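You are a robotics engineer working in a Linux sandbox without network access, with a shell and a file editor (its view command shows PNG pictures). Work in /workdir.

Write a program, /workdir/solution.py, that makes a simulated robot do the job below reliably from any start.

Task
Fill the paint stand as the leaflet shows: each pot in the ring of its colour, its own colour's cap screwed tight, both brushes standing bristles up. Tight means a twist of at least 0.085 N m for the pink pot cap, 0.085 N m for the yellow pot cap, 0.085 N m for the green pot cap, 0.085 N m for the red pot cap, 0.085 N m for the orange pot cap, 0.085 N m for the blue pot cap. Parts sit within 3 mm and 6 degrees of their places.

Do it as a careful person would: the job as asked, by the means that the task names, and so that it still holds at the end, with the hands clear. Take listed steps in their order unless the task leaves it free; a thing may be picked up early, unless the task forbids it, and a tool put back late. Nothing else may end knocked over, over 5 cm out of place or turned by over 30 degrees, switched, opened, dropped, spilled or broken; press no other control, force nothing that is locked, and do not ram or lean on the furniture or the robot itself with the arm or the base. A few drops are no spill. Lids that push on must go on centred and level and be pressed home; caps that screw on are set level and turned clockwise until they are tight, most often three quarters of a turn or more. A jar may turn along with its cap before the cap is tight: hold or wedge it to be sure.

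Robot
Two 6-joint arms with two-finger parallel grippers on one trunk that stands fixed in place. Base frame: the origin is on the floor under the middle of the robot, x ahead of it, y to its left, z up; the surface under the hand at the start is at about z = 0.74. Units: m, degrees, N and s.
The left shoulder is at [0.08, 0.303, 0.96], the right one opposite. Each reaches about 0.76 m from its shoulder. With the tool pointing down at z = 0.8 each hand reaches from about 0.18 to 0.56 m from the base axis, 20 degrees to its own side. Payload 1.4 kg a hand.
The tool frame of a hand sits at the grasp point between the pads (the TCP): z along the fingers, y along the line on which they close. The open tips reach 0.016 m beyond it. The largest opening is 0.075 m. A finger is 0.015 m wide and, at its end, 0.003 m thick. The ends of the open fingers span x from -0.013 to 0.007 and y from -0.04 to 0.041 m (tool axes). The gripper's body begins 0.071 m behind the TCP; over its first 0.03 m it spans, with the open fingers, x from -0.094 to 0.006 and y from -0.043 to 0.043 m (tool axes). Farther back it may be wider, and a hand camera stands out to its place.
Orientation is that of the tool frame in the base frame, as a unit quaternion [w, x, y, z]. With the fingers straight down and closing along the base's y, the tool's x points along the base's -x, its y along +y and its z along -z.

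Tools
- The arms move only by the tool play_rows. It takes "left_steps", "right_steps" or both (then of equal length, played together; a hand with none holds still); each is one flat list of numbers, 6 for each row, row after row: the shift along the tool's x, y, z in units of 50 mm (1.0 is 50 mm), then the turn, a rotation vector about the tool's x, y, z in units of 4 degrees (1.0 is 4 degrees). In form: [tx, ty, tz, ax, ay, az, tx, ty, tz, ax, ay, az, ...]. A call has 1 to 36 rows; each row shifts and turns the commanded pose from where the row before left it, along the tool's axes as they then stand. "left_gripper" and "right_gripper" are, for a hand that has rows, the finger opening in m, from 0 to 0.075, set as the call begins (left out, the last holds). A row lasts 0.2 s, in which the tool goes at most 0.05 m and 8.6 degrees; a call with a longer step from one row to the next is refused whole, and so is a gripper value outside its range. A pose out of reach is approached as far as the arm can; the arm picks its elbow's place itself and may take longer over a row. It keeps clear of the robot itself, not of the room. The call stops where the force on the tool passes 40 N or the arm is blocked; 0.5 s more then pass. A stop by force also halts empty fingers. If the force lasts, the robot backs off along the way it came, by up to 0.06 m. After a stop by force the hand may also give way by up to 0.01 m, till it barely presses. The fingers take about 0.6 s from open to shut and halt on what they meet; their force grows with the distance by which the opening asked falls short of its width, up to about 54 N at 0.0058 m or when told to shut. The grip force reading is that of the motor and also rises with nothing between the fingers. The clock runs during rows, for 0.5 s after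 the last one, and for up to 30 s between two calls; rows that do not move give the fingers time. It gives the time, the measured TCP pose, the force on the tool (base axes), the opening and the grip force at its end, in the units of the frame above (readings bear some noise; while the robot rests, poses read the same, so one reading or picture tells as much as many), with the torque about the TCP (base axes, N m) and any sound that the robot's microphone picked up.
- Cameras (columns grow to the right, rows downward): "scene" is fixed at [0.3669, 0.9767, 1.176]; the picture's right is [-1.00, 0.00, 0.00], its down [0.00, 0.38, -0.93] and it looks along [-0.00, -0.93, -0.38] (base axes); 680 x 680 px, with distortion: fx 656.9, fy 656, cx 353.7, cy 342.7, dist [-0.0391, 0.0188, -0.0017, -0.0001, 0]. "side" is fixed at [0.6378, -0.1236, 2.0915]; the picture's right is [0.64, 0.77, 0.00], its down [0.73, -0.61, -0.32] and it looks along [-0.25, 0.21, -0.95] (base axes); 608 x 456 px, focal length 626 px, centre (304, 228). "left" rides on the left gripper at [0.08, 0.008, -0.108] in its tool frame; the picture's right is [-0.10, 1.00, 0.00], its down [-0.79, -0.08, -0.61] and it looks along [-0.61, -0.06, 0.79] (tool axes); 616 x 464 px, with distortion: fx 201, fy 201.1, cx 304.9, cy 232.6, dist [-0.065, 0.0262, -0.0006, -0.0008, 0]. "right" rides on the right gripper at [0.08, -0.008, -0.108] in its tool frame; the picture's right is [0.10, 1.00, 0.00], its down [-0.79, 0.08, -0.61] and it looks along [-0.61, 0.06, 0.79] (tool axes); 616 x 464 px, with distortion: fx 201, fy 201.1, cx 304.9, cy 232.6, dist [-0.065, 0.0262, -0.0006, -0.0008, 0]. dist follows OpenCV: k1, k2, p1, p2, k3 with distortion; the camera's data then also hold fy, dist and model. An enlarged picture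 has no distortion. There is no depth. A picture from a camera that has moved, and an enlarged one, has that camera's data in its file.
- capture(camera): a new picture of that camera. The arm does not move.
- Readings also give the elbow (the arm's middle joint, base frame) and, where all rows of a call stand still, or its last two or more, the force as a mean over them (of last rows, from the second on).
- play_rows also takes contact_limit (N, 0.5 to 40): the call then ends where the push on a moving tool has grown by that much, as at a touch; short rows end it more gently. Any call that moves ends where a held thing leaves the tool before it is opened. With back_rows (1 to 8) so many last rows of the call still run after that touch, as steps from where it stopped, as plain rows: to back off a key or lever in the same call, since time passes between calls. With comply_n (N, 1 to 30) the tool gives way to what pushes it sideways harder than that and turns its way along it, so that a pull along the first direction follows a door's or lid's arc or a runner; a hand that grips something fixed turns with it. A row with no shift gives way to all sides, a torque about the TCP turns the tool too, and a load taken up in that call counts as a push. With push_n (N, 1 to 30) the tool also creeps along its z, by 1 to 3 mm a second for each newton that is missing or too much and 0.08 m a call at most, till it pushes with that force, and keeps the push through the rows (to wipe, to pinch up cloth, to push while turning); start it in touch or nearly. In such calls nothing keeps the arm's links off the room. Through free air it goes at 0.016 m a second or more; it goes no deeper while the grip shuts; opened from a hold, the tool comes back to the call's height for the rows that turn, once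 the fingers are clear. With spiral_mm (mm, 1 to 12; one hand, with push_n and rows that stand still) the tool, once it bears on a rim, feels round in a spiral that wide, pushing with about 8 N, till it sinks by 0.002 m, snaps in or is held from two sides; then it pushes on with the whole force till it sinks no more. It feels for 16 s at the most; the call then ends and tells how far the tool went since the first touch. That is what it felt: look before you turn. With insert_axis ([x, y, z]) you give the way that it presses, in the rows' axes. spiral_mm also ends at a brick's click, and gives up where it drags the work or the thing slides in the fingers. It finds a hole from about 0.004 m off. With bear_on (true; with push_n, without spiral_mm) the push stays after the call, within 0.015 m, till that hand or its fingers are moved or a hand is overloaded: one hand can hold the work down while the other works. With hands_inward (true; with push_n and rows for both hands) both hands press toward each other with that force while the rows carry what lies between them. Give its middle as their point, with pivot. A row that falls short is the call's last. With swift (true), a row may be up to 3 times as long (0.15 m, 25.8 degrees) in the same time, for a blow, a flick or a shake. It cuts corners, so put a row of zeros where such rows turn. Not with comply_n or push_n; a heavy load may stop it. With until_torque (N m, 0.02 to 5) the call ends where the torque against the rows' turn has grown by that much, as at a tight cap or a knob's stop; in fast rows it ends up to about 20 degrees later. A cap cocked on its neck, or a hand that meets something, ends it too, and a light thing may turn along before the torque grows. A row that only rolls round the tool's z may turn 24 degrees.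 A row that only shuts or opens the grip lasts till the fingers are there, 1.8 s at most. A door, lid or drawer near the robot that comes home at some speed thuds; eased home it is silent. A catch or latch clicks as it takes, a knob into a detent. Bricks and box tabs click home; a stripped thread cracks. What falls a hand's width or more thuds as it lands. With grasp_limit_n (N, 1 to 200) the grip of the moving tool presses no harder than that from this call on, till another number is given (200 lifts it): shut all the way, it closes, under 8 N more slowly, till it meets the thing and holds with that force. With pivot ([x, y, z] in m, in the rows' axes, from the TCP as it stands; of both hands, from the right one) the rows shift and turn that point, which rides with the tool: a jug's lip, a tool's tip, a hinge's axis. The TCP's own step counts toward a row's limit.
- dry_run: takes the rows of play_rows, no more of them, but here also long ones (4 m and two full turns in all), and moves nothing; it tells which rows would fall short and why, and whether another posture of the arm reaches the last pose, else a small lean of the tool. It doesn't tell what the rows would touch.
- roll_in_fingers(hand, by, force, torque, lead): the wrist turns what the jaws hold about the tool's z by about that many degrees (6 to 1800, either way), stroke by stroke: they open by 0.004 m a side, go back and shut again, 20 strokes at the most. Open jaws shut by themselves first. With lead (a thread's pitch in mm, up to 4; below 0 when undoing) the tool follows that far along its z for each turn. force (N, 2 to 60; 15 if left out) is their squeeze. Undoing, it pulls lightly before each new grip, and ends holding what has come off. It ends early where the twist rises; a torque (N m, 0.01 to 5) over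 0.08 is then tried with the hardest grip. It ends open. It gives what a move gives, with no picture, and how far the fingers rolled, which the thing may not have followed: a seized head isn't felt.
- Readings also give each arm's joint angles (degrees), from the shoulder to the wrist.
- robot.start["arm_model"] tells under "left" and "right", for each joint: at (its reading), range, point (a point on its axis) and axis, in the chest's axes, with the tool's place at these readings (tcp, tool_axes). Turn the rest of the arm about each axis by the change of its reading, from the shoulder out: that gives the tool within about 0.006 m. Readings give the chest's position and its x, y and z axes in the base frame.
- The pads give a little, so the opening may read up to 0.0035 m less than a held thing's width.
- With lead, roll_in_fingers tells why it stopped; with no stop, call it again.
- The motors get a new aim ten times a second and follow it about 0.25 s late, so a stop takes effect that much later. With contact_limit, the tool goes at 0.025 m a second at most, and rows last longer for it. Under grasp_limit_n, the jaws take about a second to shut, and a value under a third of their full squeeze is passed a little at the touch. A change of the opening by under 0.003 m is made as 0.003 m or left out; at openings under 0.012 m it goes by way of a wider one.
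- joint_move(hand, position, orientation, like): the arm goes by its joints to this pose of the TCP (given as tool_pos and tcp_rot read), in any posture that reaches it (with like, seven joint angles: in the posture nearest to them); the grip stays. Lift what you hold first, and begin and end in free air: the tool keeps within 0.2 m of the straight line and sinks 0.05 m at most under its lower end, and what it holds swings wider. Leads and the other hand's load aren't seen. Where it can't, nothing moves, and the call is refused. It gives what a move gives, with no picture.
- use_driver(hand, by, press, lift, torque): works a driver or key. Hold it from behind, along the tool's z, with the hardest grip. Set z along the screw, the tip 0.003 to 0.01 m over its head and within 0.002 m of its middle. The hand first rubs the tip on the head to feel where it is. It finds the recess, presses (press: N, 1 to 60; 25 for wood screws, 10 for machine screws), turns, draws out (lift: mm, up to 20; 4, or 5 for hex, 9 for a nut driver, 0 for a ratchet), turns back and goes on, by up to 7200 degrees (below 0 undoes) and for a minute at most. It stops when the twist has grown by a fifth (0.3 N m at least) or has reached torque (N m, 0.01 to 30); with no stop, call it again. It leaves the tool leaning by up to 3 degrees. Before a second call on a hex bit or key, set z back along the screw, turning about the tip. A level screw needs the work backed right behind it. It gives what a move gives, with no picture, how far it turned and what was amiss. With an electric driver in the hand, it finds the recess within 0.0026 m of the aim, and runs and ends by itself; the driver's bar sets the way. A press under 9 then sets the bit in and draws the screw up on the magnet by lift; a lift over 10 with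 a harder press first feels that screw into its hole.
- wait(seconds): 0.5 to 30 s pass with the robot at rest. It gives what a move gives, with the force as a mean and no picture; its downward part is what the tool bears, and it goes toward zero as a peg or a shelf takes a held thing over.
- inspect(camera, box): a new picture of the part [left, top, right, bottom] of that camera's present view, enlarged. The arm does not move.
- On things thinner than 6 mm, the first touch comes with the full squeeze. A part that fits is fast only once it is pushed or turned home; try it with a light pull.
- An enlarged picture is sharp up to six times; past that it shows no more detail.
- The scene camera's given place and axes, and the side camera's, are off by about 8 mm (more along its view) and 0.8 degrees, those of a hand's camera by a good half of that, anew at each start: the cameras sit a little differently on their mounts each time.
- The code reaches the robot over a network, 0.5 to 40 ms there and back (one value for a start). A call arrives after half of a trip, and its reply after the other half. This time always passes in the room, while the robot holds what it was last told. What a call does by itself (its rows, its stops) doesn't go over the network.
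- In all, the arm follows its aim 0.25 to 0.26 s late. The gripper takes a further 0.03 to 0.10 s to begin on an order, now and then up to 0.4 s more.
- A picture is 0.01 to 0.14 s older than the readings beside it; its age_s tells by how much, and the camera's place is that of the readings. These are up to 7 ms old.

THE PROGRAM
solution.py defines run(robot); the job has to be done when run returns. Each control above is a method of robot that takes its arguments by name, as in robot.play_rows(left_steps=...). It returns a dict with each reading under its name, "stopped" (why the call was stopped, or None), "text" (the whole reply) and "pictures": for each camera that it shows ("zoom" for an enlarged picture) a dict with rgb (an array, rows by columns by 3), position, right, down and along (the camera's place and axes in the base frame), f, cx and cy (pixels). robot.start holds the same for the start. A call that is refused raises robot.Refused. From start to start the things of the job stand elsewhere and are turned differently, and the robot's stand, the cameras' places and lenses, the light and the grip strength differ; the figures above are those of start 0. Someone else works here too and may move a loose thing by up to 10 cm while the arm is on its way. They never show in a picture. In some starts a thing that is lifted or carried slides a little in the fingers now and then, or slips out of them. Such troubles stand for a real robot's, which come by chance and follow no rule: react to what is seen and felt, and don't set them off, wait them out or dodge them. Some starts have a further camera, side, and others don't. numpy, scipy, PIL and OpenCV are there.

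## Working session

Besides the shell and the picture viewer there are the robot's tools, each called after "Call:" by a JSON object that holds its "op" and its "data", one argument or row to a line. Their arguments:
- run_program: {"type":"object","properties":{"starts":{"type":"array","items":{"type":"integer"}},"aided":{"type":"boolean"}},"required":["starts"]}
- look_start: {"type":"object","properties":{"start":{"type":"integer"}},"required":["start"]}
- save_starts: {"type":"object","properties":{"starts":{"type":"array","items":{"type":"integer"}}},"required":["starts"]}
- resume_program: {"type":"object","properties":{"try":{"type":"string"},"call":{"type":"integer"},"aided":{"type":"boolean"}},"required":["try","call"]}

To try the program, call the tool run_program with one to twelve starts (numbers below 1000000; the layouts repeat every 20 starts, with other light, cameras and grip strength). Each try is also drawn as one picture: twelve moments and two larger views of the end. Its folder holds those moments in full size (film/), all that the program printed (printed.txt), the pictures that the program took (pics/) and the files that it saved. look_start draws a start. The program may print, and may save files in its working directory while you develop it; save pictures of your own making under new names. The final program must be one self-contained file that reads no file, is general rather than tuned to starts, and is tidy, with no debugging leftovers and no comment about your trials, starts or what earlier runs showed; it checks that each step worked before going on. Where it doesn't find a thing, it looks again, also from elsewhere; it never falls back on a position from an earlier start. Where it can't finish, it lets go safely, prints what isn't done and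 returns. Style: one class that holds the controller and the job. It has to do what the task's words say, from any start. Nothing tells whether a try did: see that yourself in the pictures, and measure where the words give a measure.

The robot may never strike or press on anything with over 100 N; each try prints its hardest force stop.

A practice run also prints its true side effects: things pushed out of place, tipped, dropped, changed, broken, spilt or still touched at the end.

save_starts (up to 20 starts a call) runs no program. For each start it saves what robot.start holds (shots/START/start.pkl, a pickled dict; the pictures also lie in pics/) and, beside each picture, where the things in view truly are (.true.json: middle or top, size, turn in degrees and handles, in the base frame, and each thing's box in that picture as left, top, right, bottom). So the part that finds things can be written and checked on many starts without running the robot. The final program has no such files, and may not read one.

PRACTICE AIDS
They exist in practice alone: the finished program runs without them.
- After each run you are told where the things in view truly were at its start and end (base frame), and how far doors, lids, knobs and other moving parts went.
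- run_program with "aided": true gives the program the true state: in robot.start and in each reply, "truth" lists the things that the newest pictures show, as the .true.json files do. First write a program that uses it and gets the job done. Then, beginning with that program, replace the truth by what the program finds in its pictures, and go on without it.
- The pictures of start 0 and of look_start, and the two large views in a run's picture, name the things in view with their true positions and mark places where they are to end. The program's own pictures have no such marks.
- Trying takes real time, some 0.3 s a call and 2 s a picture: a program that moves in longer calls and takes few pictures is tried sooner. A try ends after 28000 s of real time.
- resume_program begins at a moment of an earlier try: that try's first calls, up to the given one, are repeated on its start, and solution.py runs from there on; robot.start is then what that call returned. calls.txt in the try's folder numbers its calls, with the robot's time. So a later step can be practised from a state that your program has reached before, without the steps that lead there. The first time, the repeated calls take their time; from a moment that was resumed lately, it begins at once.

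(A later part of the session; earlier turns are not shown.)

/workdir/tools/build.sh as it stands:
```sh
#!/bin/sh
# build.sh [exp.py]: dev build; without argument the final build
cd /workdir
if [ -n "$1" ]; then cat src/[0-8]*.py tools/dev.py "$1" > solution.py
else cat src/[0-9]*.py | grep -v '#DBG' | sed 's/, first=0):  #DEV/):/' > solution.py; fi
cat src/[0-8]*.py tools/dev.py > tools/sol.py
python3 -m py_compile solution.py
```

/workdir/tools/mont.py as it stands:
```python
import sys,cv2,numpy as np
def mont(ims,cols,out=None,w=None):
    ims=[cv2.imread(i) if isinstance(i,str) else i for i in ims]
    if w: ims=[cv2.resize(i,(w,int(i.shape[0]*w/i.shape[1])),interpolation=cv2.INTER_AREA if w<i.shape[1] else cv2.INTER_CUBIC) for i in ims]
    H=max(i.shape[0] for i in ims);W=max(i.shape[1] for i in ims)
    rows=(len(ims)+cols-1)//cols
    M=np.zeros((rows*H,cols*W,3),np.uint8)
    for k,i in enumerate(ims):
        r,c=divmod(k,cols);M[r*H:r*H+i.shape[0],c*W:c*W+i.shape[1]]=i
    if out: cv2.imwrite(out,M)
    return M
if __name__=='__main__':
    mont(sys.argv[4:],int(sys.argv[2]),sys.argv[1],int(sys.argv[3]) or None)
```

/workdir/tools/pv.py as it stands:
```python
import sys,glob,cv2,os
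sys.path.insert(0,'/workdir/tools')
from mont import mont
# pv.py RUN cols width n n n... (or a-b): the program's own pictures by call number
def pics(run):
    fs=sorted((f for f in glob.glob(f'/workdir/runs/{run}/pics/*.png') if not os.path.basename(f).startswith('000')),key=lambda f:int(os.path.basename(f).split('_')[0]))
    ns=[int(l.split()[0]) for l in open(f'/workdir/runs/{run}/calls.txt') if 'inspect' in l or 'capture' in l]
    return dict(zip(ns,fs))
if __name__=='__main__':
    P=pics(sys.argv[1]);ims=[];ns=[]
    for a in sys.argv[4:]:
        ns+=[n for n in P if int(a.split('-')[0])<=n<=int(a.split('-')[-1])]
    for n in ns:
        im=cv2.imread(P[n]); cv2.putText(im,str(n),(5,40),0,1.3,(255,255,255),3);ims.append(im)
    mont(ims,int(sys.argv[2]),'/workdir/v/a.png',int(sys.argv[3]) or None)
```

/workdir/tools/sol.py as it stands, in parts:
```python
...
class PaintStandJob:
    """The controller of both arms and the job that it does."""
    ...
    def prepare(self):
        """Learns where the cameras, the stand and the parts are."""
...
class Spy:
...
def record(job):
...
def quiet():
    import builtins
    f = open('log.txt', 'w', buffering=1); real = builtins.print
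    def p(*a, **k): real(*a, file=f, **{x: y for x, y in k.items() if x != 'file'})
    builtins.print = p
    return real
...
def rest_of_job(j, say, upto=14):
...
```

View /workdir/v/a.png

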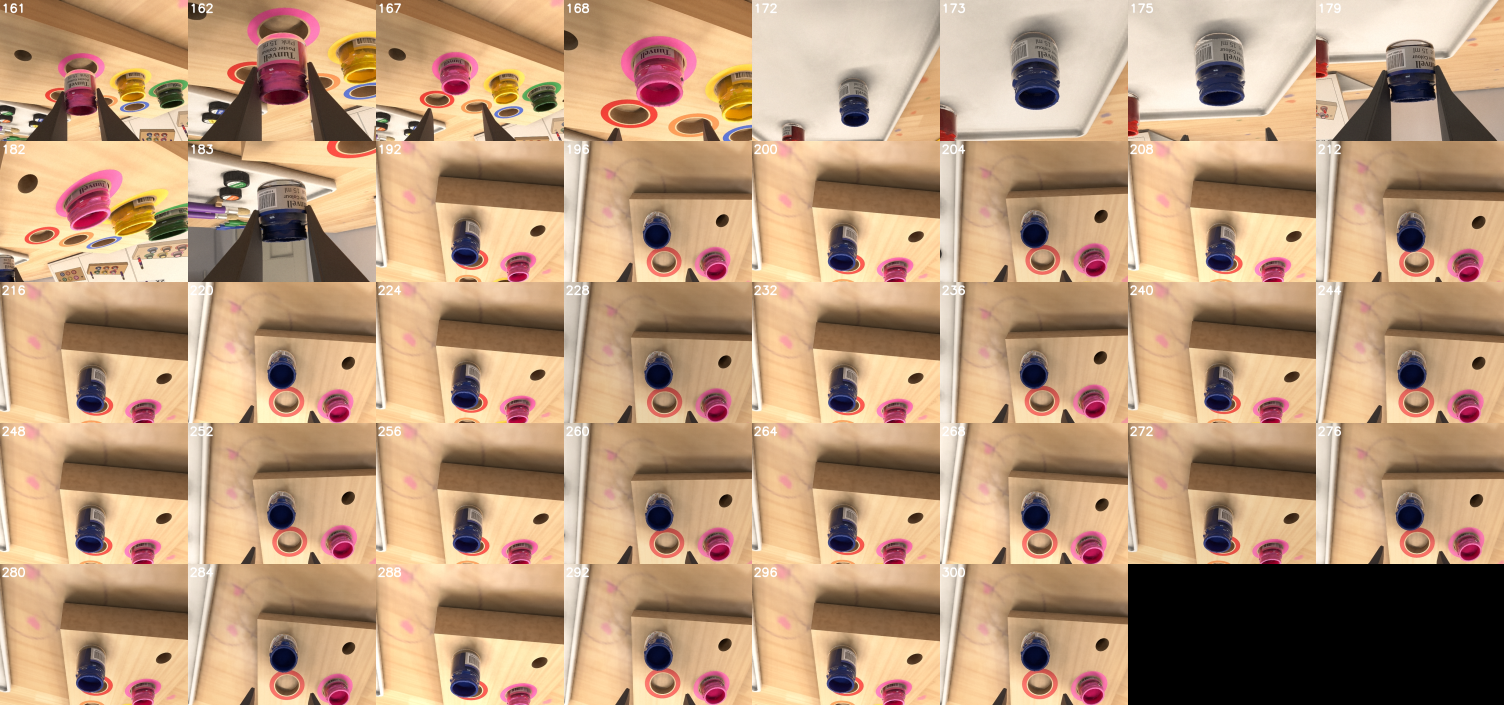

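```bash
cd /workdir && python3 tools/pv.py 062_start610 8 188 360-430 && cp v/a.png v/b.png && awk '$1>130 && $1<330' runs/062_start613/calls.txt | awk '{printf "%s%s ", $1, substr($4,1,1)} END {print ""}' | fold -w 220;  python3 tools/pv.py 062_start613 8 188 145-175 255-310
```

```text
131i 132p 133p 134p 135i 136p 137j 138i 139i 140p 141i 142i 143p 144p 145p 146p 147i 148i 149p 150j 151p 152i 153i 154p 155i 156p 157p 158p 159i 160p 161j 162i 163i 164p 165i 166i 167p 168i 169i 170p 171i 172p 173i 174i 
175p 176i 177p 178i 179i 180p 181i 182p 183i 184i 185p 186i 187p 188i 189i 190p 191i 192p 193i 194i 195p 196p 197j 198i 199i 200p 201i 202i 203p 204i 205i 206p 207i 208p 209i 210i 211p 212i 213p 214i 215i 216p 217i 218p 
219i 220i 221p 222i 223p 224i 225i 226p 227i 228p 229i 230i 231p 232p 233j 234i 235i 236p 237i 238i 239p 240i 241i 242p 243i 244p 245i 246i 247p 248i 249p 250i 251i 252p 253i 254p 255i 256i 257p 258i 259p 260i 261i 262p 
263i 264p 265i 266i 267p 268p 269j 270p 271p 272p 273p 274j 275p 276i 277i 278p 279i 280p 281p 282p 283i 284p 285j 286i 287i 288p 289i 290i 291p 292p 293p 294p 295i 296i 297p 298j 299p 300i 301i 302p 303i 304p 305p 306p 
307i 308p 309j 310i 311i 312p 313i 314i 315p 316p 317p 318p 319i 320i 321p 322j 323p 324i 325i 326p 327i 328p 329p 
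```

View /workdir/v/b.png

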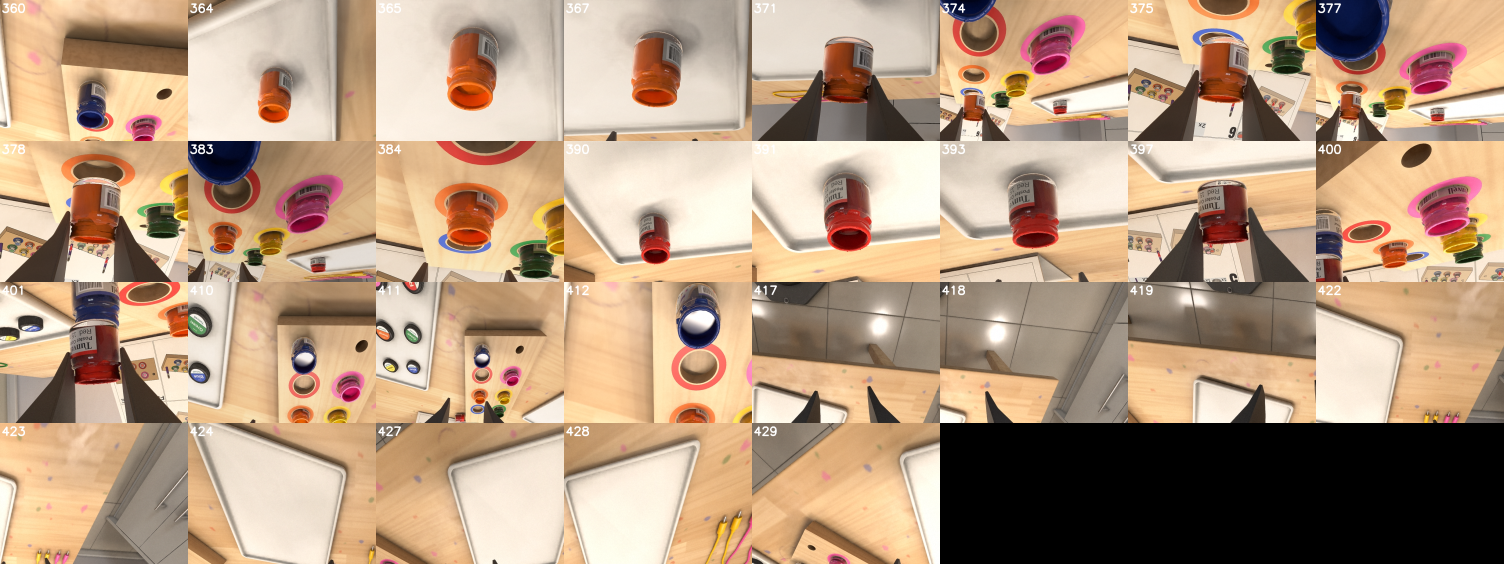

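View /workdir/v/a.png

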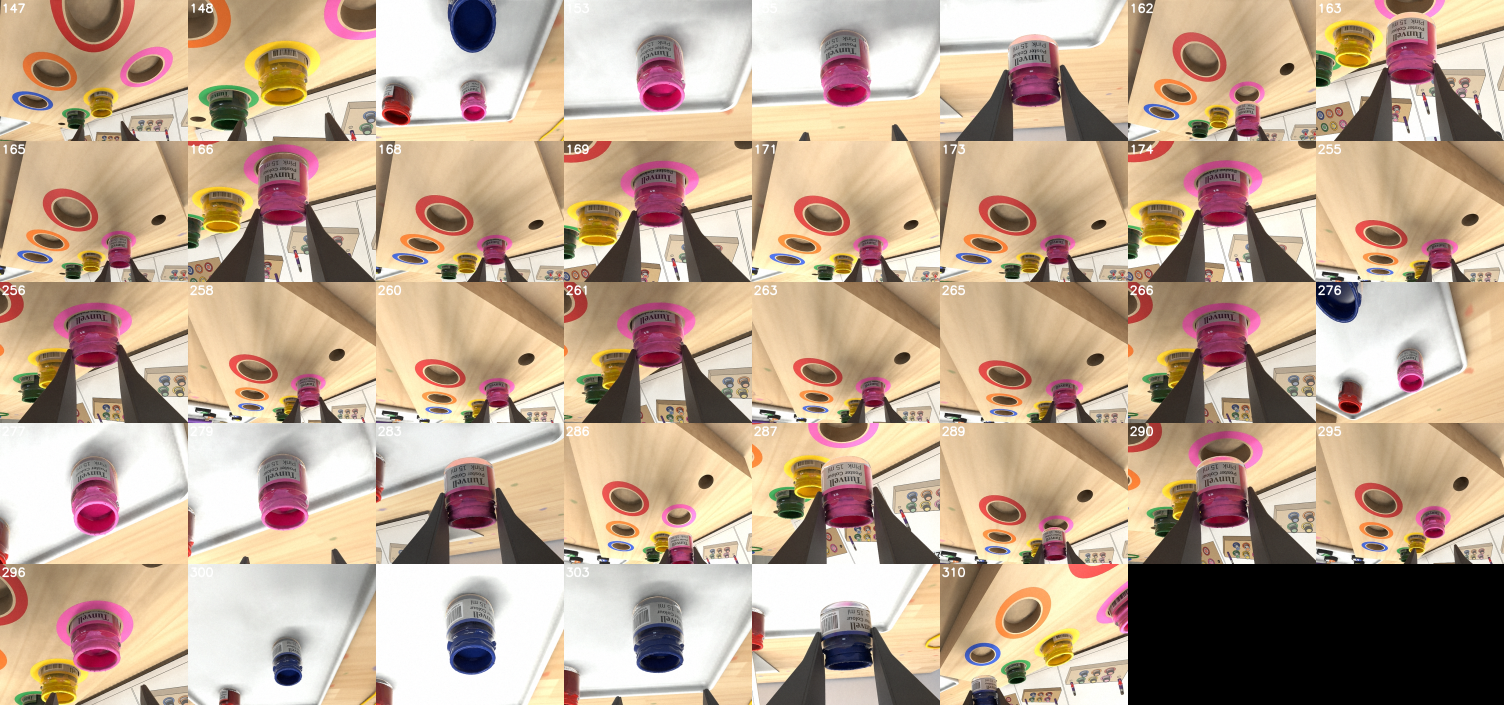

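```bash
cd /workdir && cat > exp/e18.py <<'EOF'
def run(robot):
    say = quiet(); j = PaintStandJob(Spy(robot)); record(j); j.patience = 20
    s = int(os.getcwd().split('start')[-1])
    j.prepare(); rest_of_job(j, say, {610: 4, 613: 9, 602: 10, 608: 4}.get(s, 14))
EOF
tools/build.sh exp/e18.py; cat src/30_parts.py
```

```text
def paint_mask(rgb, cast, colour, strength=1.0):
    (low, high, least), tints = PAINTS[colour], chroma(rgb) - cast
    hue = np.arctan2(tints[..., 1], tints[..., 0]) / DEG
    return (hue > low) & (hue < high) & (norm(tints) > least * strength)


def plan_view(view, height, centre, half, step):
    """The picture laid flat on a level plane: the plane's points and their colours."""
    offsets = np.arange(-half, half, step)
    x, y = np.meshgrid(centre[0] + offsets, centre[1] + offsets)
    grid = np.stack([x, y, np.full_like(x, height)], -1)
    ahead = ((grid - view.p) @ view.R)[..., 2:] > 0.02
    return grid, sample(view, project(view, grid)) * ahead


def ring_mean(mask, inner, outer, step, weight=None):
    """For each pixel, the mean of a mask over a ring round it; weight is a function of the direction."""
    size = int(outer / step) + 1
    y, x = np.mgrid[-size:size + 1, -size:size + 1] * step
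    band = (np.hypot(x, y) >= inner) & (np.hypot(x, y) <= outer)
    kernel = band / band.sum() * (weight(np.arctan2(y, x)) if weight else 1)
    return cv2.filter2D(mask.astype(np.float32), -1, kernel.astype(np.float32), borderType=cv2.BORDER_CONSTANT)


def spot_upright(view, kind, colours, floor, centre, half):
    """For each colour, the best match for a pot or cap that stands at this height: score and foot."""
    step = 1.25 * MM
    grid, rgb = plan_view(view, floor + LENGTH[kind], centre, half + 0.02, step)
    away, whole = unit((grid - view.p)[..., :2]), ring_mean(rgb.max(-1) > 0, 0, 0.018, step) > 0.97
    level, plain = rgb.max(-1) / np.percentile(view.rgb[::4, ::4].max(-1), 80), norm(chroma(rgb) - view.cast) < 0.5
    black, glare, found = plain & (level < 0.45), plain & (level > 0.3), {}
    for colour in colours:
        paint = paint_mask(rgb, view.cast, colour, 1.5 if kind == "pot" else 0.9)
        if kind == "pot":
            # The mouth is all paint, or glare within paint; beyond it and beside it there is none.
            mouth = (ring_mean(paint, 0.0095, 0.0135, step) + ring_mean(paint | glare, 0, 0.0095, step)) / 2
            beyond = [ring_mean(paint, 0.016, 0.02, step, weight) for weight in (None, np.cos, np.sin)]
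            score = mouth - beyond[0] - beyond[1] * away[..., 0] - beyond[2] * away[..., 1]
        else:
            # A coloured and white label in a black rim.
            label = np.minimum(ring_mean(paint, 0, 0.0115, step) / 0.35, 1) * ring_mean(~black, 0, 0.0105, step)
            score = label * ring_mean(black, 0.0128, 0.015, step)
        peak = np.unravel_index((score * whole).argmax(), score.shape)
        found[colour] = (score[peak] * whole[peak], grid[peak] - LENGTH[kind] * UP)
    return found


def spot_brushes(view, height, centre, half):
    """The foot and axis of each brush that lies at this height."""
    step = 1.25 * MM
    grid, rgb = plan_view(view, height, centre, half, step)
    mask = cv2.morphologyEx(paint_mask(rgb, view.cast, "purple").astype(np.uint8), cv2.MORPH_OPEN, np.ones((3, 3)))
    count, labels = cv2.connectedComponents(mask)
    found = []
    for label in range(1, count):
        points = grid[labels == label]
        if not 700 < len(points) * (step / MM) ** 2 < 2500:
            continue
        middle = points.mean(0)
        axis, across = np.linalg.svd(points - middle, full_matrices=False)[2][:2]
        along = (points - middle) @ axis
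        if not 0.07 < np.ptp(along) < 0.11 or np.ptp((points - middle) @ across) > 0.03:
            continue

        def evidence(tip):
            """How well the handle's lines match with the tip this way, and how clearly something shows beyond it."""
            line = middle + np.outer(np.linspace(0.055, 0.085, 12), tip)
            strips = sample(view, project(view, line + np.array([-0.013, 0, 0.013])[:, None, None] * across))
            contrast = norm(np.diff(np.log(strips + 8), axis=0)).min(0) * (strips.max(-1) > 0).all(0)
            return 70 * contrast.mean() + max(match_lines(view, "brush", "purple", middle - HANDLE_GRIP * tip, tip,
                                                          0.01, 2 * DEG, 0, REACHES[first:])[0] for first in (0, 1))

        lead = evidence(axis) - evidence(-axis)
        if abs(lead) > 5:
            guess = middle - HANDLE_GRIP * np.sign(lead) * axis, np.sign(lead) * axis
            found.append(fit_part(view, "brush", "purple", *guess, np.full(3, 0.01), 2 * DEG) or guess)
    return found


def outline(kind, foot, axis):
    """A part's lines as seen from the origin: its frame, then rows of (point, tangent, outward, line).
    Seen from below, the whole edge of its foot shows."""
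    toward = unit(axis * (foot @ axis) - foot)
    frame = np.c_[toward, np.cross(axis, toward), axis]
    radius, low, high = np.array(SIDES[kind]) * MM
    grazing = np.arccos(min(radius / (-foot @ toward), 0.95))
    rows = []
    for index, (r, height, half) in enumerate(CIRCLES[kind]):
        spokes = circle(56)
        near = (spokes[:, 0] > np.cos(grazing)) | (height == 0 and foot @ axis > 0)
        spokes = spokes[{"whole": near | ~near, "far": ~near}.get(half, near)]
        outward = spokes * (half != "band") + UP * {"whole": 0, "near": -1}.get(half, 1)
        points = (r * spokes + height * UP) * MM
        rows.append(np.c_[points, np.cross(UP, spokes), unit(outward), np.full(len(spokes), index)])
    for side in (facing(grazing), facing(-grazing)):
        rows.append([np.r_[radius * side + height * UP, UP, side, -1]
                     for height in np.linspace(low, high, int((high - low) / (2 * MM)) + 2)])
    return frame, np.vstack(rows)


def edge_test(view, kind, colour, lines):
    """Tells from the colours inside and outside whether a step is one of these lines of a part."""
    line = lines[:, None]

    def fits(inside, outside):
        ratio = (inside.max(-1) + 6) / (outside.max(-1) + 6)
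        plain_inside, plain_outside = (norm(chroma(rgb) - view.cast) < 0.5 for rgb in (inside, outside))
        if kind == "cap":
            return np.where(line == 0, (ratio > 1.3) & plain_outside, plain_inside & (ratio < 0.65))
        painted, bare = paint_mask(inside, view.cast, colour), ~paint_mask(outside, view.cast, colour)
        if kind == "brush":
            # Toward its edges the glossy handle mirrors the wood and looks redder.
            return (painted | paint_mask(inside, view.cast, "pink") & (ratio < 0.8)) & bare
        # A pot's lines: its rim, the coloured band on its label, and the lower end of its label or paint.
        change = chroma(inside) - chroma(outside)
        along, beside = along_hue(change, np.mean(PAINTS[colour][:2]))
        band = (along > np.maximum(0.2, beside)) & plain_outside & (ratio < 1.3)
        lettering = (ratio > 1.5) | (ratio < 0.6) & (norm(change) < 0.1)
        return np.select([line == 1, line == 2], [band, ~lettering & (norm(inside - outside) > 10)],
                         (painted | (ratio < 0.5)) & bare)
    return fits


def match_lines(view, kind, colour, foot, axis, slack, lean, hidden, reaches):
    """Draws a part's lines onto the edges in a picture, looking less far round them at each pass.

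    Gives the count of points that match (0 if the main lines do not), the foot and the axis."""
    guess, upright = (foot - view.p) @ view.R, axis @ view.R
    d, sideways = np.zeros(5), outline(kind, guess, upright)[0][:, :2]
    for reach in reaches:
        turn = rot(sideways @ d[3:])
        frame, rows = outline(kind, guess + d[:3], turn @ upright)
        rows = rows[rows[:, 2] >= hidden]
        points, tangents, outward = (rows[:, first:first + 3] @ frame.T for first in (0, 3, 6))
        uv, normals, density = outline_normals(view, guess + d[:3] + points, tangents, outward)
        sharpness = view.f[0] / norm(guess + d[:3] + points)
        gap = np.clip(0.7 * MM * np.maximum(density, 0.4 * sharpness), 1.2, 5)
        fits = edge_test(view, kind, colour, rows[:, 9])
        offset = find_edges(view, uv, normals, np.maximum(reach * sharpness, 1.5), gap, fits)
        seen = ~np.isnan(offset)
        if seen.sum() < 15:
            return 0, foot, axis
        model, found = points[seen] @ turn, (uv + offset[:, None] * normals)[seen]

        def misses(d):
            off = pixels(view, guess + d[:3] + model @ rot(sideways @ d[3:]).T) - found
            return (off * normals[seen]).sum(1) / sharpness[seen]

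        def costs(d):
            relative = misses(d) / (0.22 * reach)
            softened = 0.35 * np.sign(relative) * np.sqrt(np.log1p(relative ** 2))
            return np.r_[softened, view.R @ d[:3] / slack, d[3:] / lean]

        d = least_squares(costs, d, x_scale=[MM, MM, MM, DEG, DEG]).x
    good = np.zeros(len(rows), bool)
    good[seen] = np.abs(misses(d)) < np.maximum(0.35 * MM, 0.8 / sharpness[seen])
    view.dbgs = getattr(view, "dbgs", []) + [(rows, uv, normals, offset, sharpness, good, seen, misses(d))]  #DBG
    shares = {line: good[rows[:, 9] == line].mean() for line in set(rows[:, 9])}
    sound = shares[-1 if kind == "brush" else 0] > 0.45 and (kind != "pot" or hidden or shares[1] + shares[2] > 0.4)
    return good.sum() * sound, view.p + view.R @ (guess + d[:3]), view.R @ rot(sideways @ d[3:]) @ upright


def fit_part(view, kind, colour, foot, axis, slack, lean, hidden=0.0):
    """A part's foot and axis as a picture shows them, from a guess, or None.

    slack is how far the foot may be off along the base's axes, lean how far the axis may be,
    and hidden how much of it a hole or another hand covers."""
    starts = [(foot, REACHES[first:]) for first in (2, 1, 0)]
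    if slack[0] > REACHES[0]:
        shifts = np.vstack([0.7 * circle(6), 1.4 * circle(12)]) * slack[0] @ align(UP, unit(foot - view.p)).T
        starts += [(foot + shift, REACHES) for shift in shifts]
    fits = [match_lines(view, kind, colour, start, axis, slack, lean, hidden, reaches) for start, reaches in starts]
    if kind == "brush":
        # It may have swung in the fingers or come to lie aslant; such a match has to be clearly better.
        end, normal = foot + HANDLE_END * axis, unit(np.cross(foot - view.p, axis))
        for swung in (rot(angle * DEG * normal) @ axis for angle in range(-32, 33, 8)):
            start = end - HANDLE_END * swung
            count, *fit = match_lines(view, kind, colour, start, swung, 2 * slack, 8 * DEG, hidden, REACHES)
            fits.append((0.88 * count, *fit))
    count, foot, axis = max(fits, key=lambda fit: fit[0])
    view.counts = [round(fit[0]) for fit in fits]  #DBG
    return (foot, axis) if count else None


def colour_classes(view, points, colour, well, filled):
    """What shows at these points: 0 this paint, 1 black, 2 white or grey, 3 something else, 4 nothing that tells.

    The paint of the ring round this well tells nothing, nor that of its pot, if it is filled."""
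    rgb, rays = sample(view, project(view, points)), points - view.p
    level, tint = rgb.max(-1) / np.percentile(view.rgb[::4, ::4].max(-1), 80), norm(chroma(rgb) - view.cast)
    off = [norm(view.p + rays * (middle[2] - view.p[2]) / rays[..., 2:] - middle)
           for middle in well + np.outer([0, RIM / 2, RIM], UP)]
    known = (off[0] > RING_INNER - MM) & (off[0] < RING_OUTER + 2 * MM) | filled & (np.min(off, 0) < RING_INNER)
    paint = paint_mask(rgb, view.cast, colour)
    return np.select([(level == 0) | paint & known, paint, (level < 0.45) & (tint < 0.5), tint < 0.22], [4, 0, 1, 2], 3)


def zones_met(kind, rays, middles, axes):
    """For cylinders with these middles and axes, the zone that each ray from the origin meets first; 3 for none."""
    radius, half = CYLINDERS[kind]
    rise, level = axes @ rays.T + 1e-9, (middles * axes).sum(1)[:, None]
    a, b, c = 1 - rise ** 2 + 1e-8, middles @ rays.T - level * rise, norm(middles)[:, None] ** 2 - level ** 2
    chord = np.sqrt(np.maximum(b * b - a * (c - radius ** 2), 0)) / a
    entry = np.maximum(b / a - chord, level / rise - half / np.abs(rise))
    met = entry < np.minimum(b / a + chord, level / rise + half / np.abs(rise))
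    height, inward = entry * rise - level, radius - np.sqrt(np.abs(c - 2 * b * entry + a * entry ** 2))
    return np.where(met, np.digitize(half + height + np.sign(height) * inward, BORDERS[kind]), 3)


def fit_fallen(view, kind, colour, well, guess, flatness):
    """The best match for a pot or cap in any posture, with its middle near the guess: score, foot and axis.

    flatness is what a match loses if the part neither stands nor lies flat."""
    offsets = np.arange(-24, 25) * 1.5 * MM
    plane = np.array([(x, y, 0) for x in offsets for y in offsets])
    points = guess + plane @ align(-UP, unit(guess - view.p)).T
    classes, rays = colour_classes(view, points, colour, well, kind == "cap"), unit(points - view.p)
    around = np.bincount(classes[norm(plane) > 0.03], minlength=5)[:4] + 1
    odds = np.pad(np.log(SHARES[kind] / (around / around.sum() + 0.05)), (0, 1))[:, classes]

    def unpack(x, y, z, lean, turn):
        way = guess - view.p + np.stack([x, y, 0 * z], -1)
        axis = np.stack([np.sin(lean) * np.cos(turn), np.sin(lean) * np.sin(turn), np.cos(lean)], -1)
        return way + way * (z / way[..., 2])[..., None], axis

    def cost(v):
        score = odds[zones_met(kind, rays, *unpack(*v)), np.arange(len(rays))].sum(1)
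        return (v[2] / (2 * MM)) ** 2 + flatness * np.abs(np.sin(2 * v[3])) - score

    fits = [differential_evolution(cost, [(-0.015, 0.015), (-0.015, 0.015), (-0.004, 0.025), leans, (-4, 4)],
                                   seed=0, popsize=10, maxiter=40, tol=0.002, polish=False, vectorized=True,
                                   updating="deferred") for leans in LEANS]
    best = min(fits, key=lambda fit: fit.fun)
    middle, axis = unpack(*best.x)
    if abs(axis[2]) > LEVEL:
        axis = np.sign(axis[2]) * UP
    return -best.fun, view.p + middle - axis * LENGTH[kind] / 2, axis
```

Call:
{"op": "run_program", "data": {
  "starts": [610,613,602,608],
  "aided": true
}}

```text
start 610: the program ran to its end; ended at 522 s after 364 calls; force stops 0; side effects: none; picture: runs/063_start610/film.png
truly, at the start (base frame, m): paint stand middle [0.579, -0.087, 0.757], turned 20.0 degrees; pink paint pot middle [0.639, 0.258, 0.763], turned -52.0 degrees; yellow paint pot middle [0.482, 0.292, 0.763], turned -152.0 degrees; green paint pot middle [0.519, 0.223, 0.763], turned -94.0 degrees; red paint pot middle [0.62, 0.17, 0.763], turned -27.0 degrees; orange paint pot middle [0.463, 0.204, 0.763], turned -127.0 degrees; blue paint pot middle [0.56, 0.275, 0.763], turned -102.0 degrees; chubby brush middle [0.512, -0.407, 0.762], turned -90.0 degrees; chubby brush middle [0.512, -0.453, 0.762], turned -90.0 degrees; pink pot cap middle [0.449, -0.358, 0.751], turned -130.0 degrees; yellow pot cap middle [0.601, -0.359, 0.751], turned -50.0 degrees; green pot cap middle [0.509, -0.304, 0.751], turned -110.0 degrees; red pot cap middle [0.433, -0.303, 0.751], turned -150.0 degrees; orange pot cap middle [0.525, -0.358, 0.751], turned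 -90.0 degrees; blue pot cap middle [0.585, -0.305, 0.751], turned -70.0 degrees; cap tray middle [0.517, -0.372, 0.75], turned -90.0 degrees
truly, at the end (base frame, m): paint stand middle [0.579, -0.087, 0.757], turned 20.0 degrees; pink paint pot middle [0.506, -0.076, 0.779], turned -89.0 degrees; yellow paint pot middle [0.567, -0.054, 0.779], turned 172.0 degrees; green paint pot middle [0.627, -0.034, 0.779], turned -125.0 degrees; red paint pot middle [0.62, 0.17, 0.763], turned -27.0 degrees; orange paint pot middle [0.463, 0.204, 0.763], turned -127.0 degrees; blue paint pot middle [0.484, -0.17, 0.792], turned -149.0 degrees; chubby brush middle [0.512, -0.407, 0.762], turned -90.0 degrees; chubby brush middle [0.512, -0.453, 0.762], turned -90.0 degrees; pink pot cap middle [0.449, -0.358, 0.751], turned -130.0 degrees; yellow pot cap middle [0.601, -0.359, 0.751], turned -50.0 degrees; green pot cap middle [0.509, -0.304, 0.751], turned -110.0 degrees; red pot cap middle [0.433, -0.303, 0.751], turned -150.0 degrees; orange pot cap middle [0.525, -0.358, 0.751], turned -90.0 degrees; blue pot cap middle [0.585, -0.305, 0.751], turned -70.0 degrees; cap tray middle [0.517, -0.372, 0.75], turned -90.0 degrees
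DONE 3 []

start 613: the program ran to its end; ended at 906 s after 542 calls; force stops 0; side effects: none; picture: runs/063_start613/film.png
truly, at the start (base frame, m): paint stand middle [0.571, -0.016, 0.757], turned -78.0 degrees; pink paint pot middle [0.579, 0.327, 0.763], turned -41.0 degrees; yellow paint pot middle [0.419, 0.331, 0.763], turned -141.0 degrees; green paint pot middle [0.486, 0.261, 0.763], turned -23.0 degrees; red paint pot middle [0.577, 0.237, 0.763], turned -16.0 degrees; orange paint pot middle [0.417, 0.241, 0.763], turned -116.0 degrees; blue paint pot middle [0.499, 0.329, 0.763], turned -91.0 degrees; chubby brush middle [0.464, -0.352, 0.762], turned -93.0 degrees; chubby brush middle [0.461, -0.398, 0.762], turned -93.0 degrees; pink pot cap middle [0.403, -0.3, 0.751], turned -133.0 degrees; yellow pot cap middle [0.555, -0.308, 0.751], turned -53.0 degrees; green pot cap middle [0.466, -0.249, 0.751], turned -113.0 degrees; red pot cap middle [0.39, -0.245, 0.751], turned -153.0 degrees; orange pot cap middle [0.479, -0.304, 0.751], turned -93.0 degrees; blue pot cap middle [0.542, -0.254, 0.751], turned -73.0 degrees; cap tray middle [0.47, -0.318, 0.75], turned -93.0 degrees
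truly, at the end (base frame, m): paint stand middle [0.572, -0.016, 0.757], turned -78.0 degrees; pink paint pot middle [0.592, 0.054, 0.779], turned 58.0 degrees; yellow paint pot middle [0.604, -0.009, 0.779], turned -5.0 degrees; green paint pot middle [0.618, -0.071, 0.779], turned 131.0 degrees; red paint pot middle [0.525, 0.04, 0.779], turned -29.0 degrees; orange paint pot middle [0.538, -0.024, 0.779], turned -141.0 degrees; blue paint pot middle [0.552, -0.086, 0.779], turned -135.0 degrees; chubby brush middle [0.467, -0.354, 0.762], turned -93.0 degrees; chubby brush middle [0.465, -0.4, 0.762], turned -93.0 degrees; pink pot cap middle [0.592, 0.054, 0.794], turned 123.0 degrees; yellow pot cap middle [0.604, -0.009, 0.794], turned -115.0 degrees; green pot cap middle [0.618, -0.071, 0.794], turned 156.0 degrees; red pot cap middle [0.393, -0.246, 0.751], turned -153.0 degrees; orange pot cap middle [0.482, -0.305, 0.751], turned -93.0 degrees; blue pot cap middle [0.545, -0.255, 0.751], turned -73.0 degrees; cap tray middle [0.474, -0.319, 0.75], turned -93.0 degrees
DONE 9 [(134, 'yellow pot slipped out of fingers'), (412, 'right hand cannot bring pink cap to [0.588 0.051 0.788]'), (412, 'right hand cannot bring pink cap to [0.588 0.051 0.788]'), (412, 'right hand cannot bring pink cap to [0.588 0.051 0.788]'), (428, 'right hand cannot bring pink cap to [0.588 0.051 0.788]'), (428, 'right hand cannot bring pink cap to [0.588 0.051 0.788]'), (428, 'right hand cannot bring pink cap to [0.588 0.051 0.788]'), (444, 'right hand cannot bring pink cap to [0.588 0.051 0.788]'), (444, 'right hand cannot bring pink cap to [0.588 0.051 0.788]'), (444, 'right hand cannot bring pink cap to [0.588 0.051 0.788]'), (460, 'right hand cannot bring pink cap to [0.588 0.051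 0.788]'), (460, 'right hand cannot bring pink cap to [0.588 0.051 0.788]'), (460, 'right hand cannot bring pink cap to [0.588 0.051 0.788]')]

start 602: the program ran to its end; ended at 1138 s after 592 calls; force stops 0; side effects: none; picture: runs/063_start602/film.png
truly, at the start (base frame, m): paint stand middle [0.534, -0.04, 0.757], turned 13.0 degrees; pink paint pot middle [0.597, 0.34, 0.763], turned -36.0 degrees; yellow paint pot middle [0.438, 0.328, 0.763], turned -136.0 degrees; green paint pot middle [0.509, 0.258, 0.763], turned 117.0 degrees; red paint pot middle [0.604, 0.251, 0.763], turned -11.0 degrees; orange paint pot middle [0.444, 0.238, 0.763], turned -111.0 degrees; blue paint pot middle [0.494, 0.331, 0.763], turned 20.0 degrees; chubby brush middle [0.531, -0.35, 0.762], turned -90.0 degrees; chubby brush middle [0.531, -0.396, 0.762], turned -90.0 degrees; pink pot cap middle [0.467, -0.301, 0.751], turned -130.0 degrees; yellow pot cap middle [0.619, -0.301, 0.751], turned -50.0 degrees; green pot cap middle [0.527, -0.247, 0.751], turned -110.0 degrees; red pot cap middle [0.451, -0.247, 0.751], turned -150.0 degrees; orange pot cap middle [0.543, -0.301, 0.751], turned -90.0 degrees; blue pot cap middle [0.603, -0.247, 0.751], turned -70.0 degrees; pot tray middle [0.521, 0.289, 0.747], turned -86.0 degrees
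truly, at the end (base frame, m): paint stand middle [0.535, -0.04, 0.757], turned 13.0 degrees; pink paint pot middle [0.466, -0.02, 0.779], turned 87.0 degrees; yellow paint pot middle [0.528, -0.006, 0.779], turned -19.0 degrees; green paint pot middle [0.59, 0.008, 0.779], turned -140.0 degrees; red paint pot middle [0.48, -0.086, 0.779], turned -49.0 degrees; orange paint pot middle [0.542, -0.072, 0.779], turned -140.0 degrees; blue paint pot middle [0.605, -0.059, 0.779], turned -66.0 degrees; chubby brush middle [0.531, -0.35, 0.762], turned -90.0 degrees; chubby brush middle [0.531, -0.396, 0.762], turned -90.0 degrees; pink pot cap middle [0.466, -0.02, 0.794], turned 140.0 degrees; yellow pot cap middle [0.528, -0.006, 0.794], turned -141.0 degrees; green pot cap middle [0.59, 0.008, 0.794], turned 102.0 degrees; red pot cap middle [0.451, -0.247, 0.751], turned -150.0 degrees; orange pot cap middle [0.543, -0.301, 0.751], turned -90.0 degrees; blue pot cap middle [0.605, -0.059, 0.794], turned -63.0 degrees; cap tray middle [0.535, -0.315, 0.75], turned -90.0 degrees
DONE 10 [(183, 'blue pot is not seen well in fingers'), (543, 'blue cap does not get tight')]

start 608: the program ran to its end; ended at 242 s after 181 calls; force stops 0; side effects: none; picture: runs/063_start608/film.png
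truly, at the start (base frame, m): paint stand middle [0.363, 0.077, 0.757], turned 167.0 degrees; pink paint pot middle [0.399, 0.391, 0.763], turned -50.0 degrees; yellow paint pot middle [0.241, 0.42, 0.763], turned -150.0 degrees; green paint pot middle [0.304, 0.317, 0.763], turned -75.0 degrees; red paint pot middle [0.383, 0.303, 0.763], turned -25.0 degrees; orange paint pot middle [0.225, 0.332, 0.763], turned -125.0 degrees; blue paint pot middle [0.3, 0.391, 0.763], turned -10.0 degrees; chubby brush middle [0.321, -0.248, 0.762], turned -86.0 degrees; chubby brush middle [0.324, -0.294, 0.762], turned -86.0 degrees; pink pot cap middle [0.254, -0.203, 0.751], turned -126.0 degrees; yellow pot cap middle [0.406, -0.193, 0.751], turned -46.0 degrees; green pot cap middle [0.311, -0.145, 0.751], turned -106.0 degrees; red pot cap middle [0.235, -0.15, 0.751], turned -146.0 degrees; orange pot cap middle [0.33, -0.198, 0.751], turned -86.0 degrees; blue pot cap middle [0.387, -0.141, 0.751], turned -66.0 degrees; pot tray middle [0.312, 0.361, 0.747], turned -100.0 degrees
truly, at the end (base frame, m): paint stand middle [0.363, 0.077, 0.757], turned 167.0 degrees; pink paint pot middle [0.416, 0.029, 0.779], turned -103.0 degrees; yellow paint pot middle [0.354, 0.044, 0.779], turned 94.0 degrees; green paint pot middle [0.292, 0.059, 0.779], turned -153.0 degrees; red paint pot middle [0.383, 0.303, 0.763], turned -25.0 degrees; orange paint pot middle [0.225, 0.332, 0.763], turned -125.0 degrees; blue paint pot middle [0.308, 0.126, 0.779], turned -86.0 degrees; chubby brush middle [0.321, -0.248, 0.762], turned -86.0 degrees; chubby brush middle [0.324, -0.294, 0.762], turned -86.0 degrees; pink pot cap middle [0.254, -0.203, 0.751], turned -126.0 degrees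; yellow pot cap middle [0.406, -0.193, 0.751], turned -46.0 degrees; green pot cap middle [0.311, -0.145, 0.751], turned -106.0 degrees; red pot cap middle [0.235, -0.15, 0.751], turned -146.0 degrees; orange pot cap middle [0.33, -0.198, 0.751], turned -86.0 degrees; blue pot cap middle [0.387, -0.141, 0.751], turned -66.0 degrees; blue plug middle [0.427, -0.513, 0.746], turned -90.0 degrees
DONE 4 []
```

```bash
cd /workdir && cp ck/solution_v5.py solution.py; sed -n '/===== blue pot/,$p' runs/063_start610/log.txt | grep -v '^COURSE\|^AT' | cut -c1-170 | head -24; echo; sed -n '/===== pink cap/,$p' runs/063_start613/log.txt | grep 'ROUTE\|MEASURE\|Setback\|TOUCH\|CLASP' | cut -c1-150 | uniq | head -40; echo;  sed -n '/===== blue cap/,$p' runs/063_start602/log.txt | grep 'ROUTE\|^ON\|STROKE\|Setback\|OFF' | cut -c1-150
```

```text
===== blue pot
ROUTE blue pot 8.0 left 0.024 45 -4 [('set down', array([-0.118, -0.042]))]
NOTICE 172 left ['blue pot']
MEASURE 173 blue pot (10, 10, 6) (array([ 1.1, -0.4,  0.9]), np.float64(0.7)) 
MEASURE 175 blue pot (10, 10, 6) (array([-0.2, -1.1, -0. ]), np.float64(0.7)) 
CLASP 177 blue pot 0.0304
MEASURE 179 blue pot (5, 5, 5) (array([-1.3,  0.2,  1.3]), np.float64(0.5)) 
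SIGHT 182 LEARN left 0 [ 0.09 -0.04  0.13] [ 0.2 -0.5 -0.1] 2.5 [ 0.5654 -0.0965 19.4041]
MEASURE 183 blue pot (5, 5, 5) (array([-0.8,  1.1,  0.1]), np.float64(0.7)) 
ROUTE blue pot 4.2 right 0.024 40 17 []
FALLEN 192 blue pot 577 [ 0.474 -0.175  0.781] [0.59 0.15 0.79]
NOTICE 192 right ['blue pot']
ROUTE blue pot 3.2 right 0.024 40 14 []
FALLEN 196 blue pot 1054 [ 0.471 -0.179  0.784] [0. 0. 1.]
NOTICE 196 right ['blue pot']
ROUTE blue pot 4.2 right 0.024 40 16 []
FALLEN 200 blue pot 574 [ 0.476 -0.176  0.78 ] [0.57 0.17 0.81]
NOTICE 200 right ['blue pot']
ROUTE blue pot 3.0 right 0.024 40 17 []
FALLEN 204 blue pot 1042 [ 0.471 -0.177  0.784] [0. 0. 1.]
NOTICE 204 right ['blue pot']
ROUTE blue pot 4.2 right 0.024 40 17 []
FALLEN 208 blue pot 582 [ 0.475 -0.175  0.781] [0.56 0.19 0.81]
NOTICE 208 right ['blue pot']

ROUTE pink cap 7.8 right 0.009 40 -60 []
MEASURE 406 pink cap (10, 10, 6) (array([ 0.4, -0. ,  0.3]), np.float64(0.9)) 
MEASURE 408 pink cap (10, 10, 6) (array([0.9, 0. , 0.1]), np.float64(1.0)) 
CLASP 410 pink cap 0.031
MEASURE 412 pink cap (5, 5, 5) (array([ 0.2, -0.1,  0.1]), np.float64(1.3)) 
Setback: the right hand cannot bring the pink cap to [0.588 0.051 0.788]
ROUTE pink cap 5.7 right 0.009 40 -41 []
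MEASURE 422 pink cap (10, 10, 6) (array([ 0.6, -1.1,  0.3]), np.float64(0.8)) 
MEASURE 424 pink cap (10, 10, 6) (array([1.3, 0.7, 0.1]), np.float64(0.8)) 
CLASP 426 pink cap 0.031
MEASURE 428 pink cap (5, 5, 5) (array([ 1.5, -1.2,  0. ]), np.float64(1.1)) 
Setback: the right hand cannot bring the pink cap to [0.588 0.051 0.788]
ROUTE pink cap 7.8 right 0.009 40 -61 []
MEASURE 438 pink cap (10, 10, 6) (array([ 0.1, -0.3,  0.7]), np.float64(0.9)) 
MEASURE 440 pink cap (10, 10, 6) (array([ 0.9,  0.5, -0.2]), np.float64(0.7)) 
CLASP 442 pink cap 0.0307
MEASURE 444 pink cap (5, 5, 5) (array([ 1.2, -1.8,  0. ]), np.float64(1.3)) 
Setback: the right hand cannot bring the pink cap to [0.588 0.051 0.788]
ROUTE pink cap 8.8 right 0.009 40 -50 []
MEASURE 454 pink cap (10, 10, 6) (array([-0.3,  0.5,  0.6]), np.float64(0.7)) 
MEASURE 456 pink cap (10, 10, 6) (array([ 1.3,  1. , -0.3]), np.float64(0.6)) 
CLASP 458 pink cap 0.0307
MEASURE 460 pink cap (5, 5, 5) (array([ 0.7, -0.7,  0.2]), np.float64(1.1)) 
Setback: the right hand cannot bring the pink cap to [0.588 0.051 0.788]
ROUTE pink cap 7.8 right 0.009 40 60 []
MEASURE 470 pink cap (10, 10, 6) (array([ 1.4,  2.2, -1.5]), np.float64(0.8)) 
MEASURE 472 pink cap (10, 10, 6) (array([ 1.2, -0.2,  0.4]), np.float64(0.8)) 
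CLASP 474 pink cap 0.0313
MEASURE 476 pink cap (5, 5, 5) (array([1. , 2. , 0.4]), np.float64(0.6)) 
MEASURE 480 pink pot (1.5, 1.5, 0.2) (array([-0.1,  0. , -0. ]), np.float64(0.2)) 
MEASURE 481 pink cap (5, 5, 5) (array([0.1, 0.1, 0. ]), np.float64(0.2)) 
MEASURE 486 pink cap (3, 3, 0.05) (array([-1.4, -2.4, -0. ]), np.float64(0.6)) 
TOUCH 486 [-4.4 -0.6 -0. ] ('true', array([-2.8, -0.1,  0. ]), 5) 41
MEASURE 498 pink cap (1.2, 1.2, 5) (array([ 0.3,  0.4, -0.3]), np.float64(0.1)) 
MEASURE 538 pink cap (1.2, 1.2, 5) (array([ 0.5, -0.3,  0.1]), np.float64(0.2)) 

ROUTE blue cap 3.8 right 0.009 35 6 []
ON 490 right 40 100 ('rel -36 pot -30', [0.604, -0.06, 0.797], 0, 0)
STROKE 499 0.0315 [-6.0, -2.8, 24.7] [-0.31, 0.2, 0.04] 
STROKE 504 0.0312 [-6.8, -3.7, 25.4] [-0.17, 0.06, -0.02] 
STROKE 509 0.0312 [-8.3, -4.5, 24.8] [-0.14, 0.04, -0.03] 
STROKE 514 0.0309 [-8.9, -4.7, 25.1] [-0.03, -0.12, 0.1] 
STROKE 519 0.0306 [-8.8, -5.3, 26.1] [-0.01, -0.13, 0.1] 
STROKE 524 0.0309 [-9.2, -4.5, 25.2] [-0.08, -0.12, 0.1] 
STROKE 529 0.0312 [-8.3, -4.1, 24.4] [-0.08, -0.15, 0.06] 
STROKE 534 0.0312 [-8.6, -5.5, 25.4] [-0.07, -0.03, 0.04] 
STROKE 539 0.0315 [-9.2, -6.3, 24.4] [-0.06, -0.05, 0.07] 
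Setback: the blue cap does not get tight
ON 548 right 40 90 ('rel 3 pot 112', [0.604, -0.059, 0.794], 0, 0)
STROKE 557 0.0312 [-9.8, -4.7, 25.2] [-0.07, -0.1, 0.12] 
STROKE 562 0.0309 [-9.6, -4.8, 25.9] [-0.09, -0.04, 0.12] 
STROKE 567 0.0312 [-10.4, -4.6, 26.3] [-0.03, -0.2, 0.09] 
STROKE 572 0.0309 [-9.6, -5.0, 26.3] [-0.08, -0.03, 0.07] 
STROKE 577 0.0312 [-9.3, -5.1, 24.7] [-0.04, -0.13, 0.12] 
STROKE 582 0.0309 [-9.1, -5.3, 25.5] [-0.11, -0.06, 0.1] 
OFF ('rel 3 pot -66', [0.605, -0.059, 0.794], 0, 0)
```

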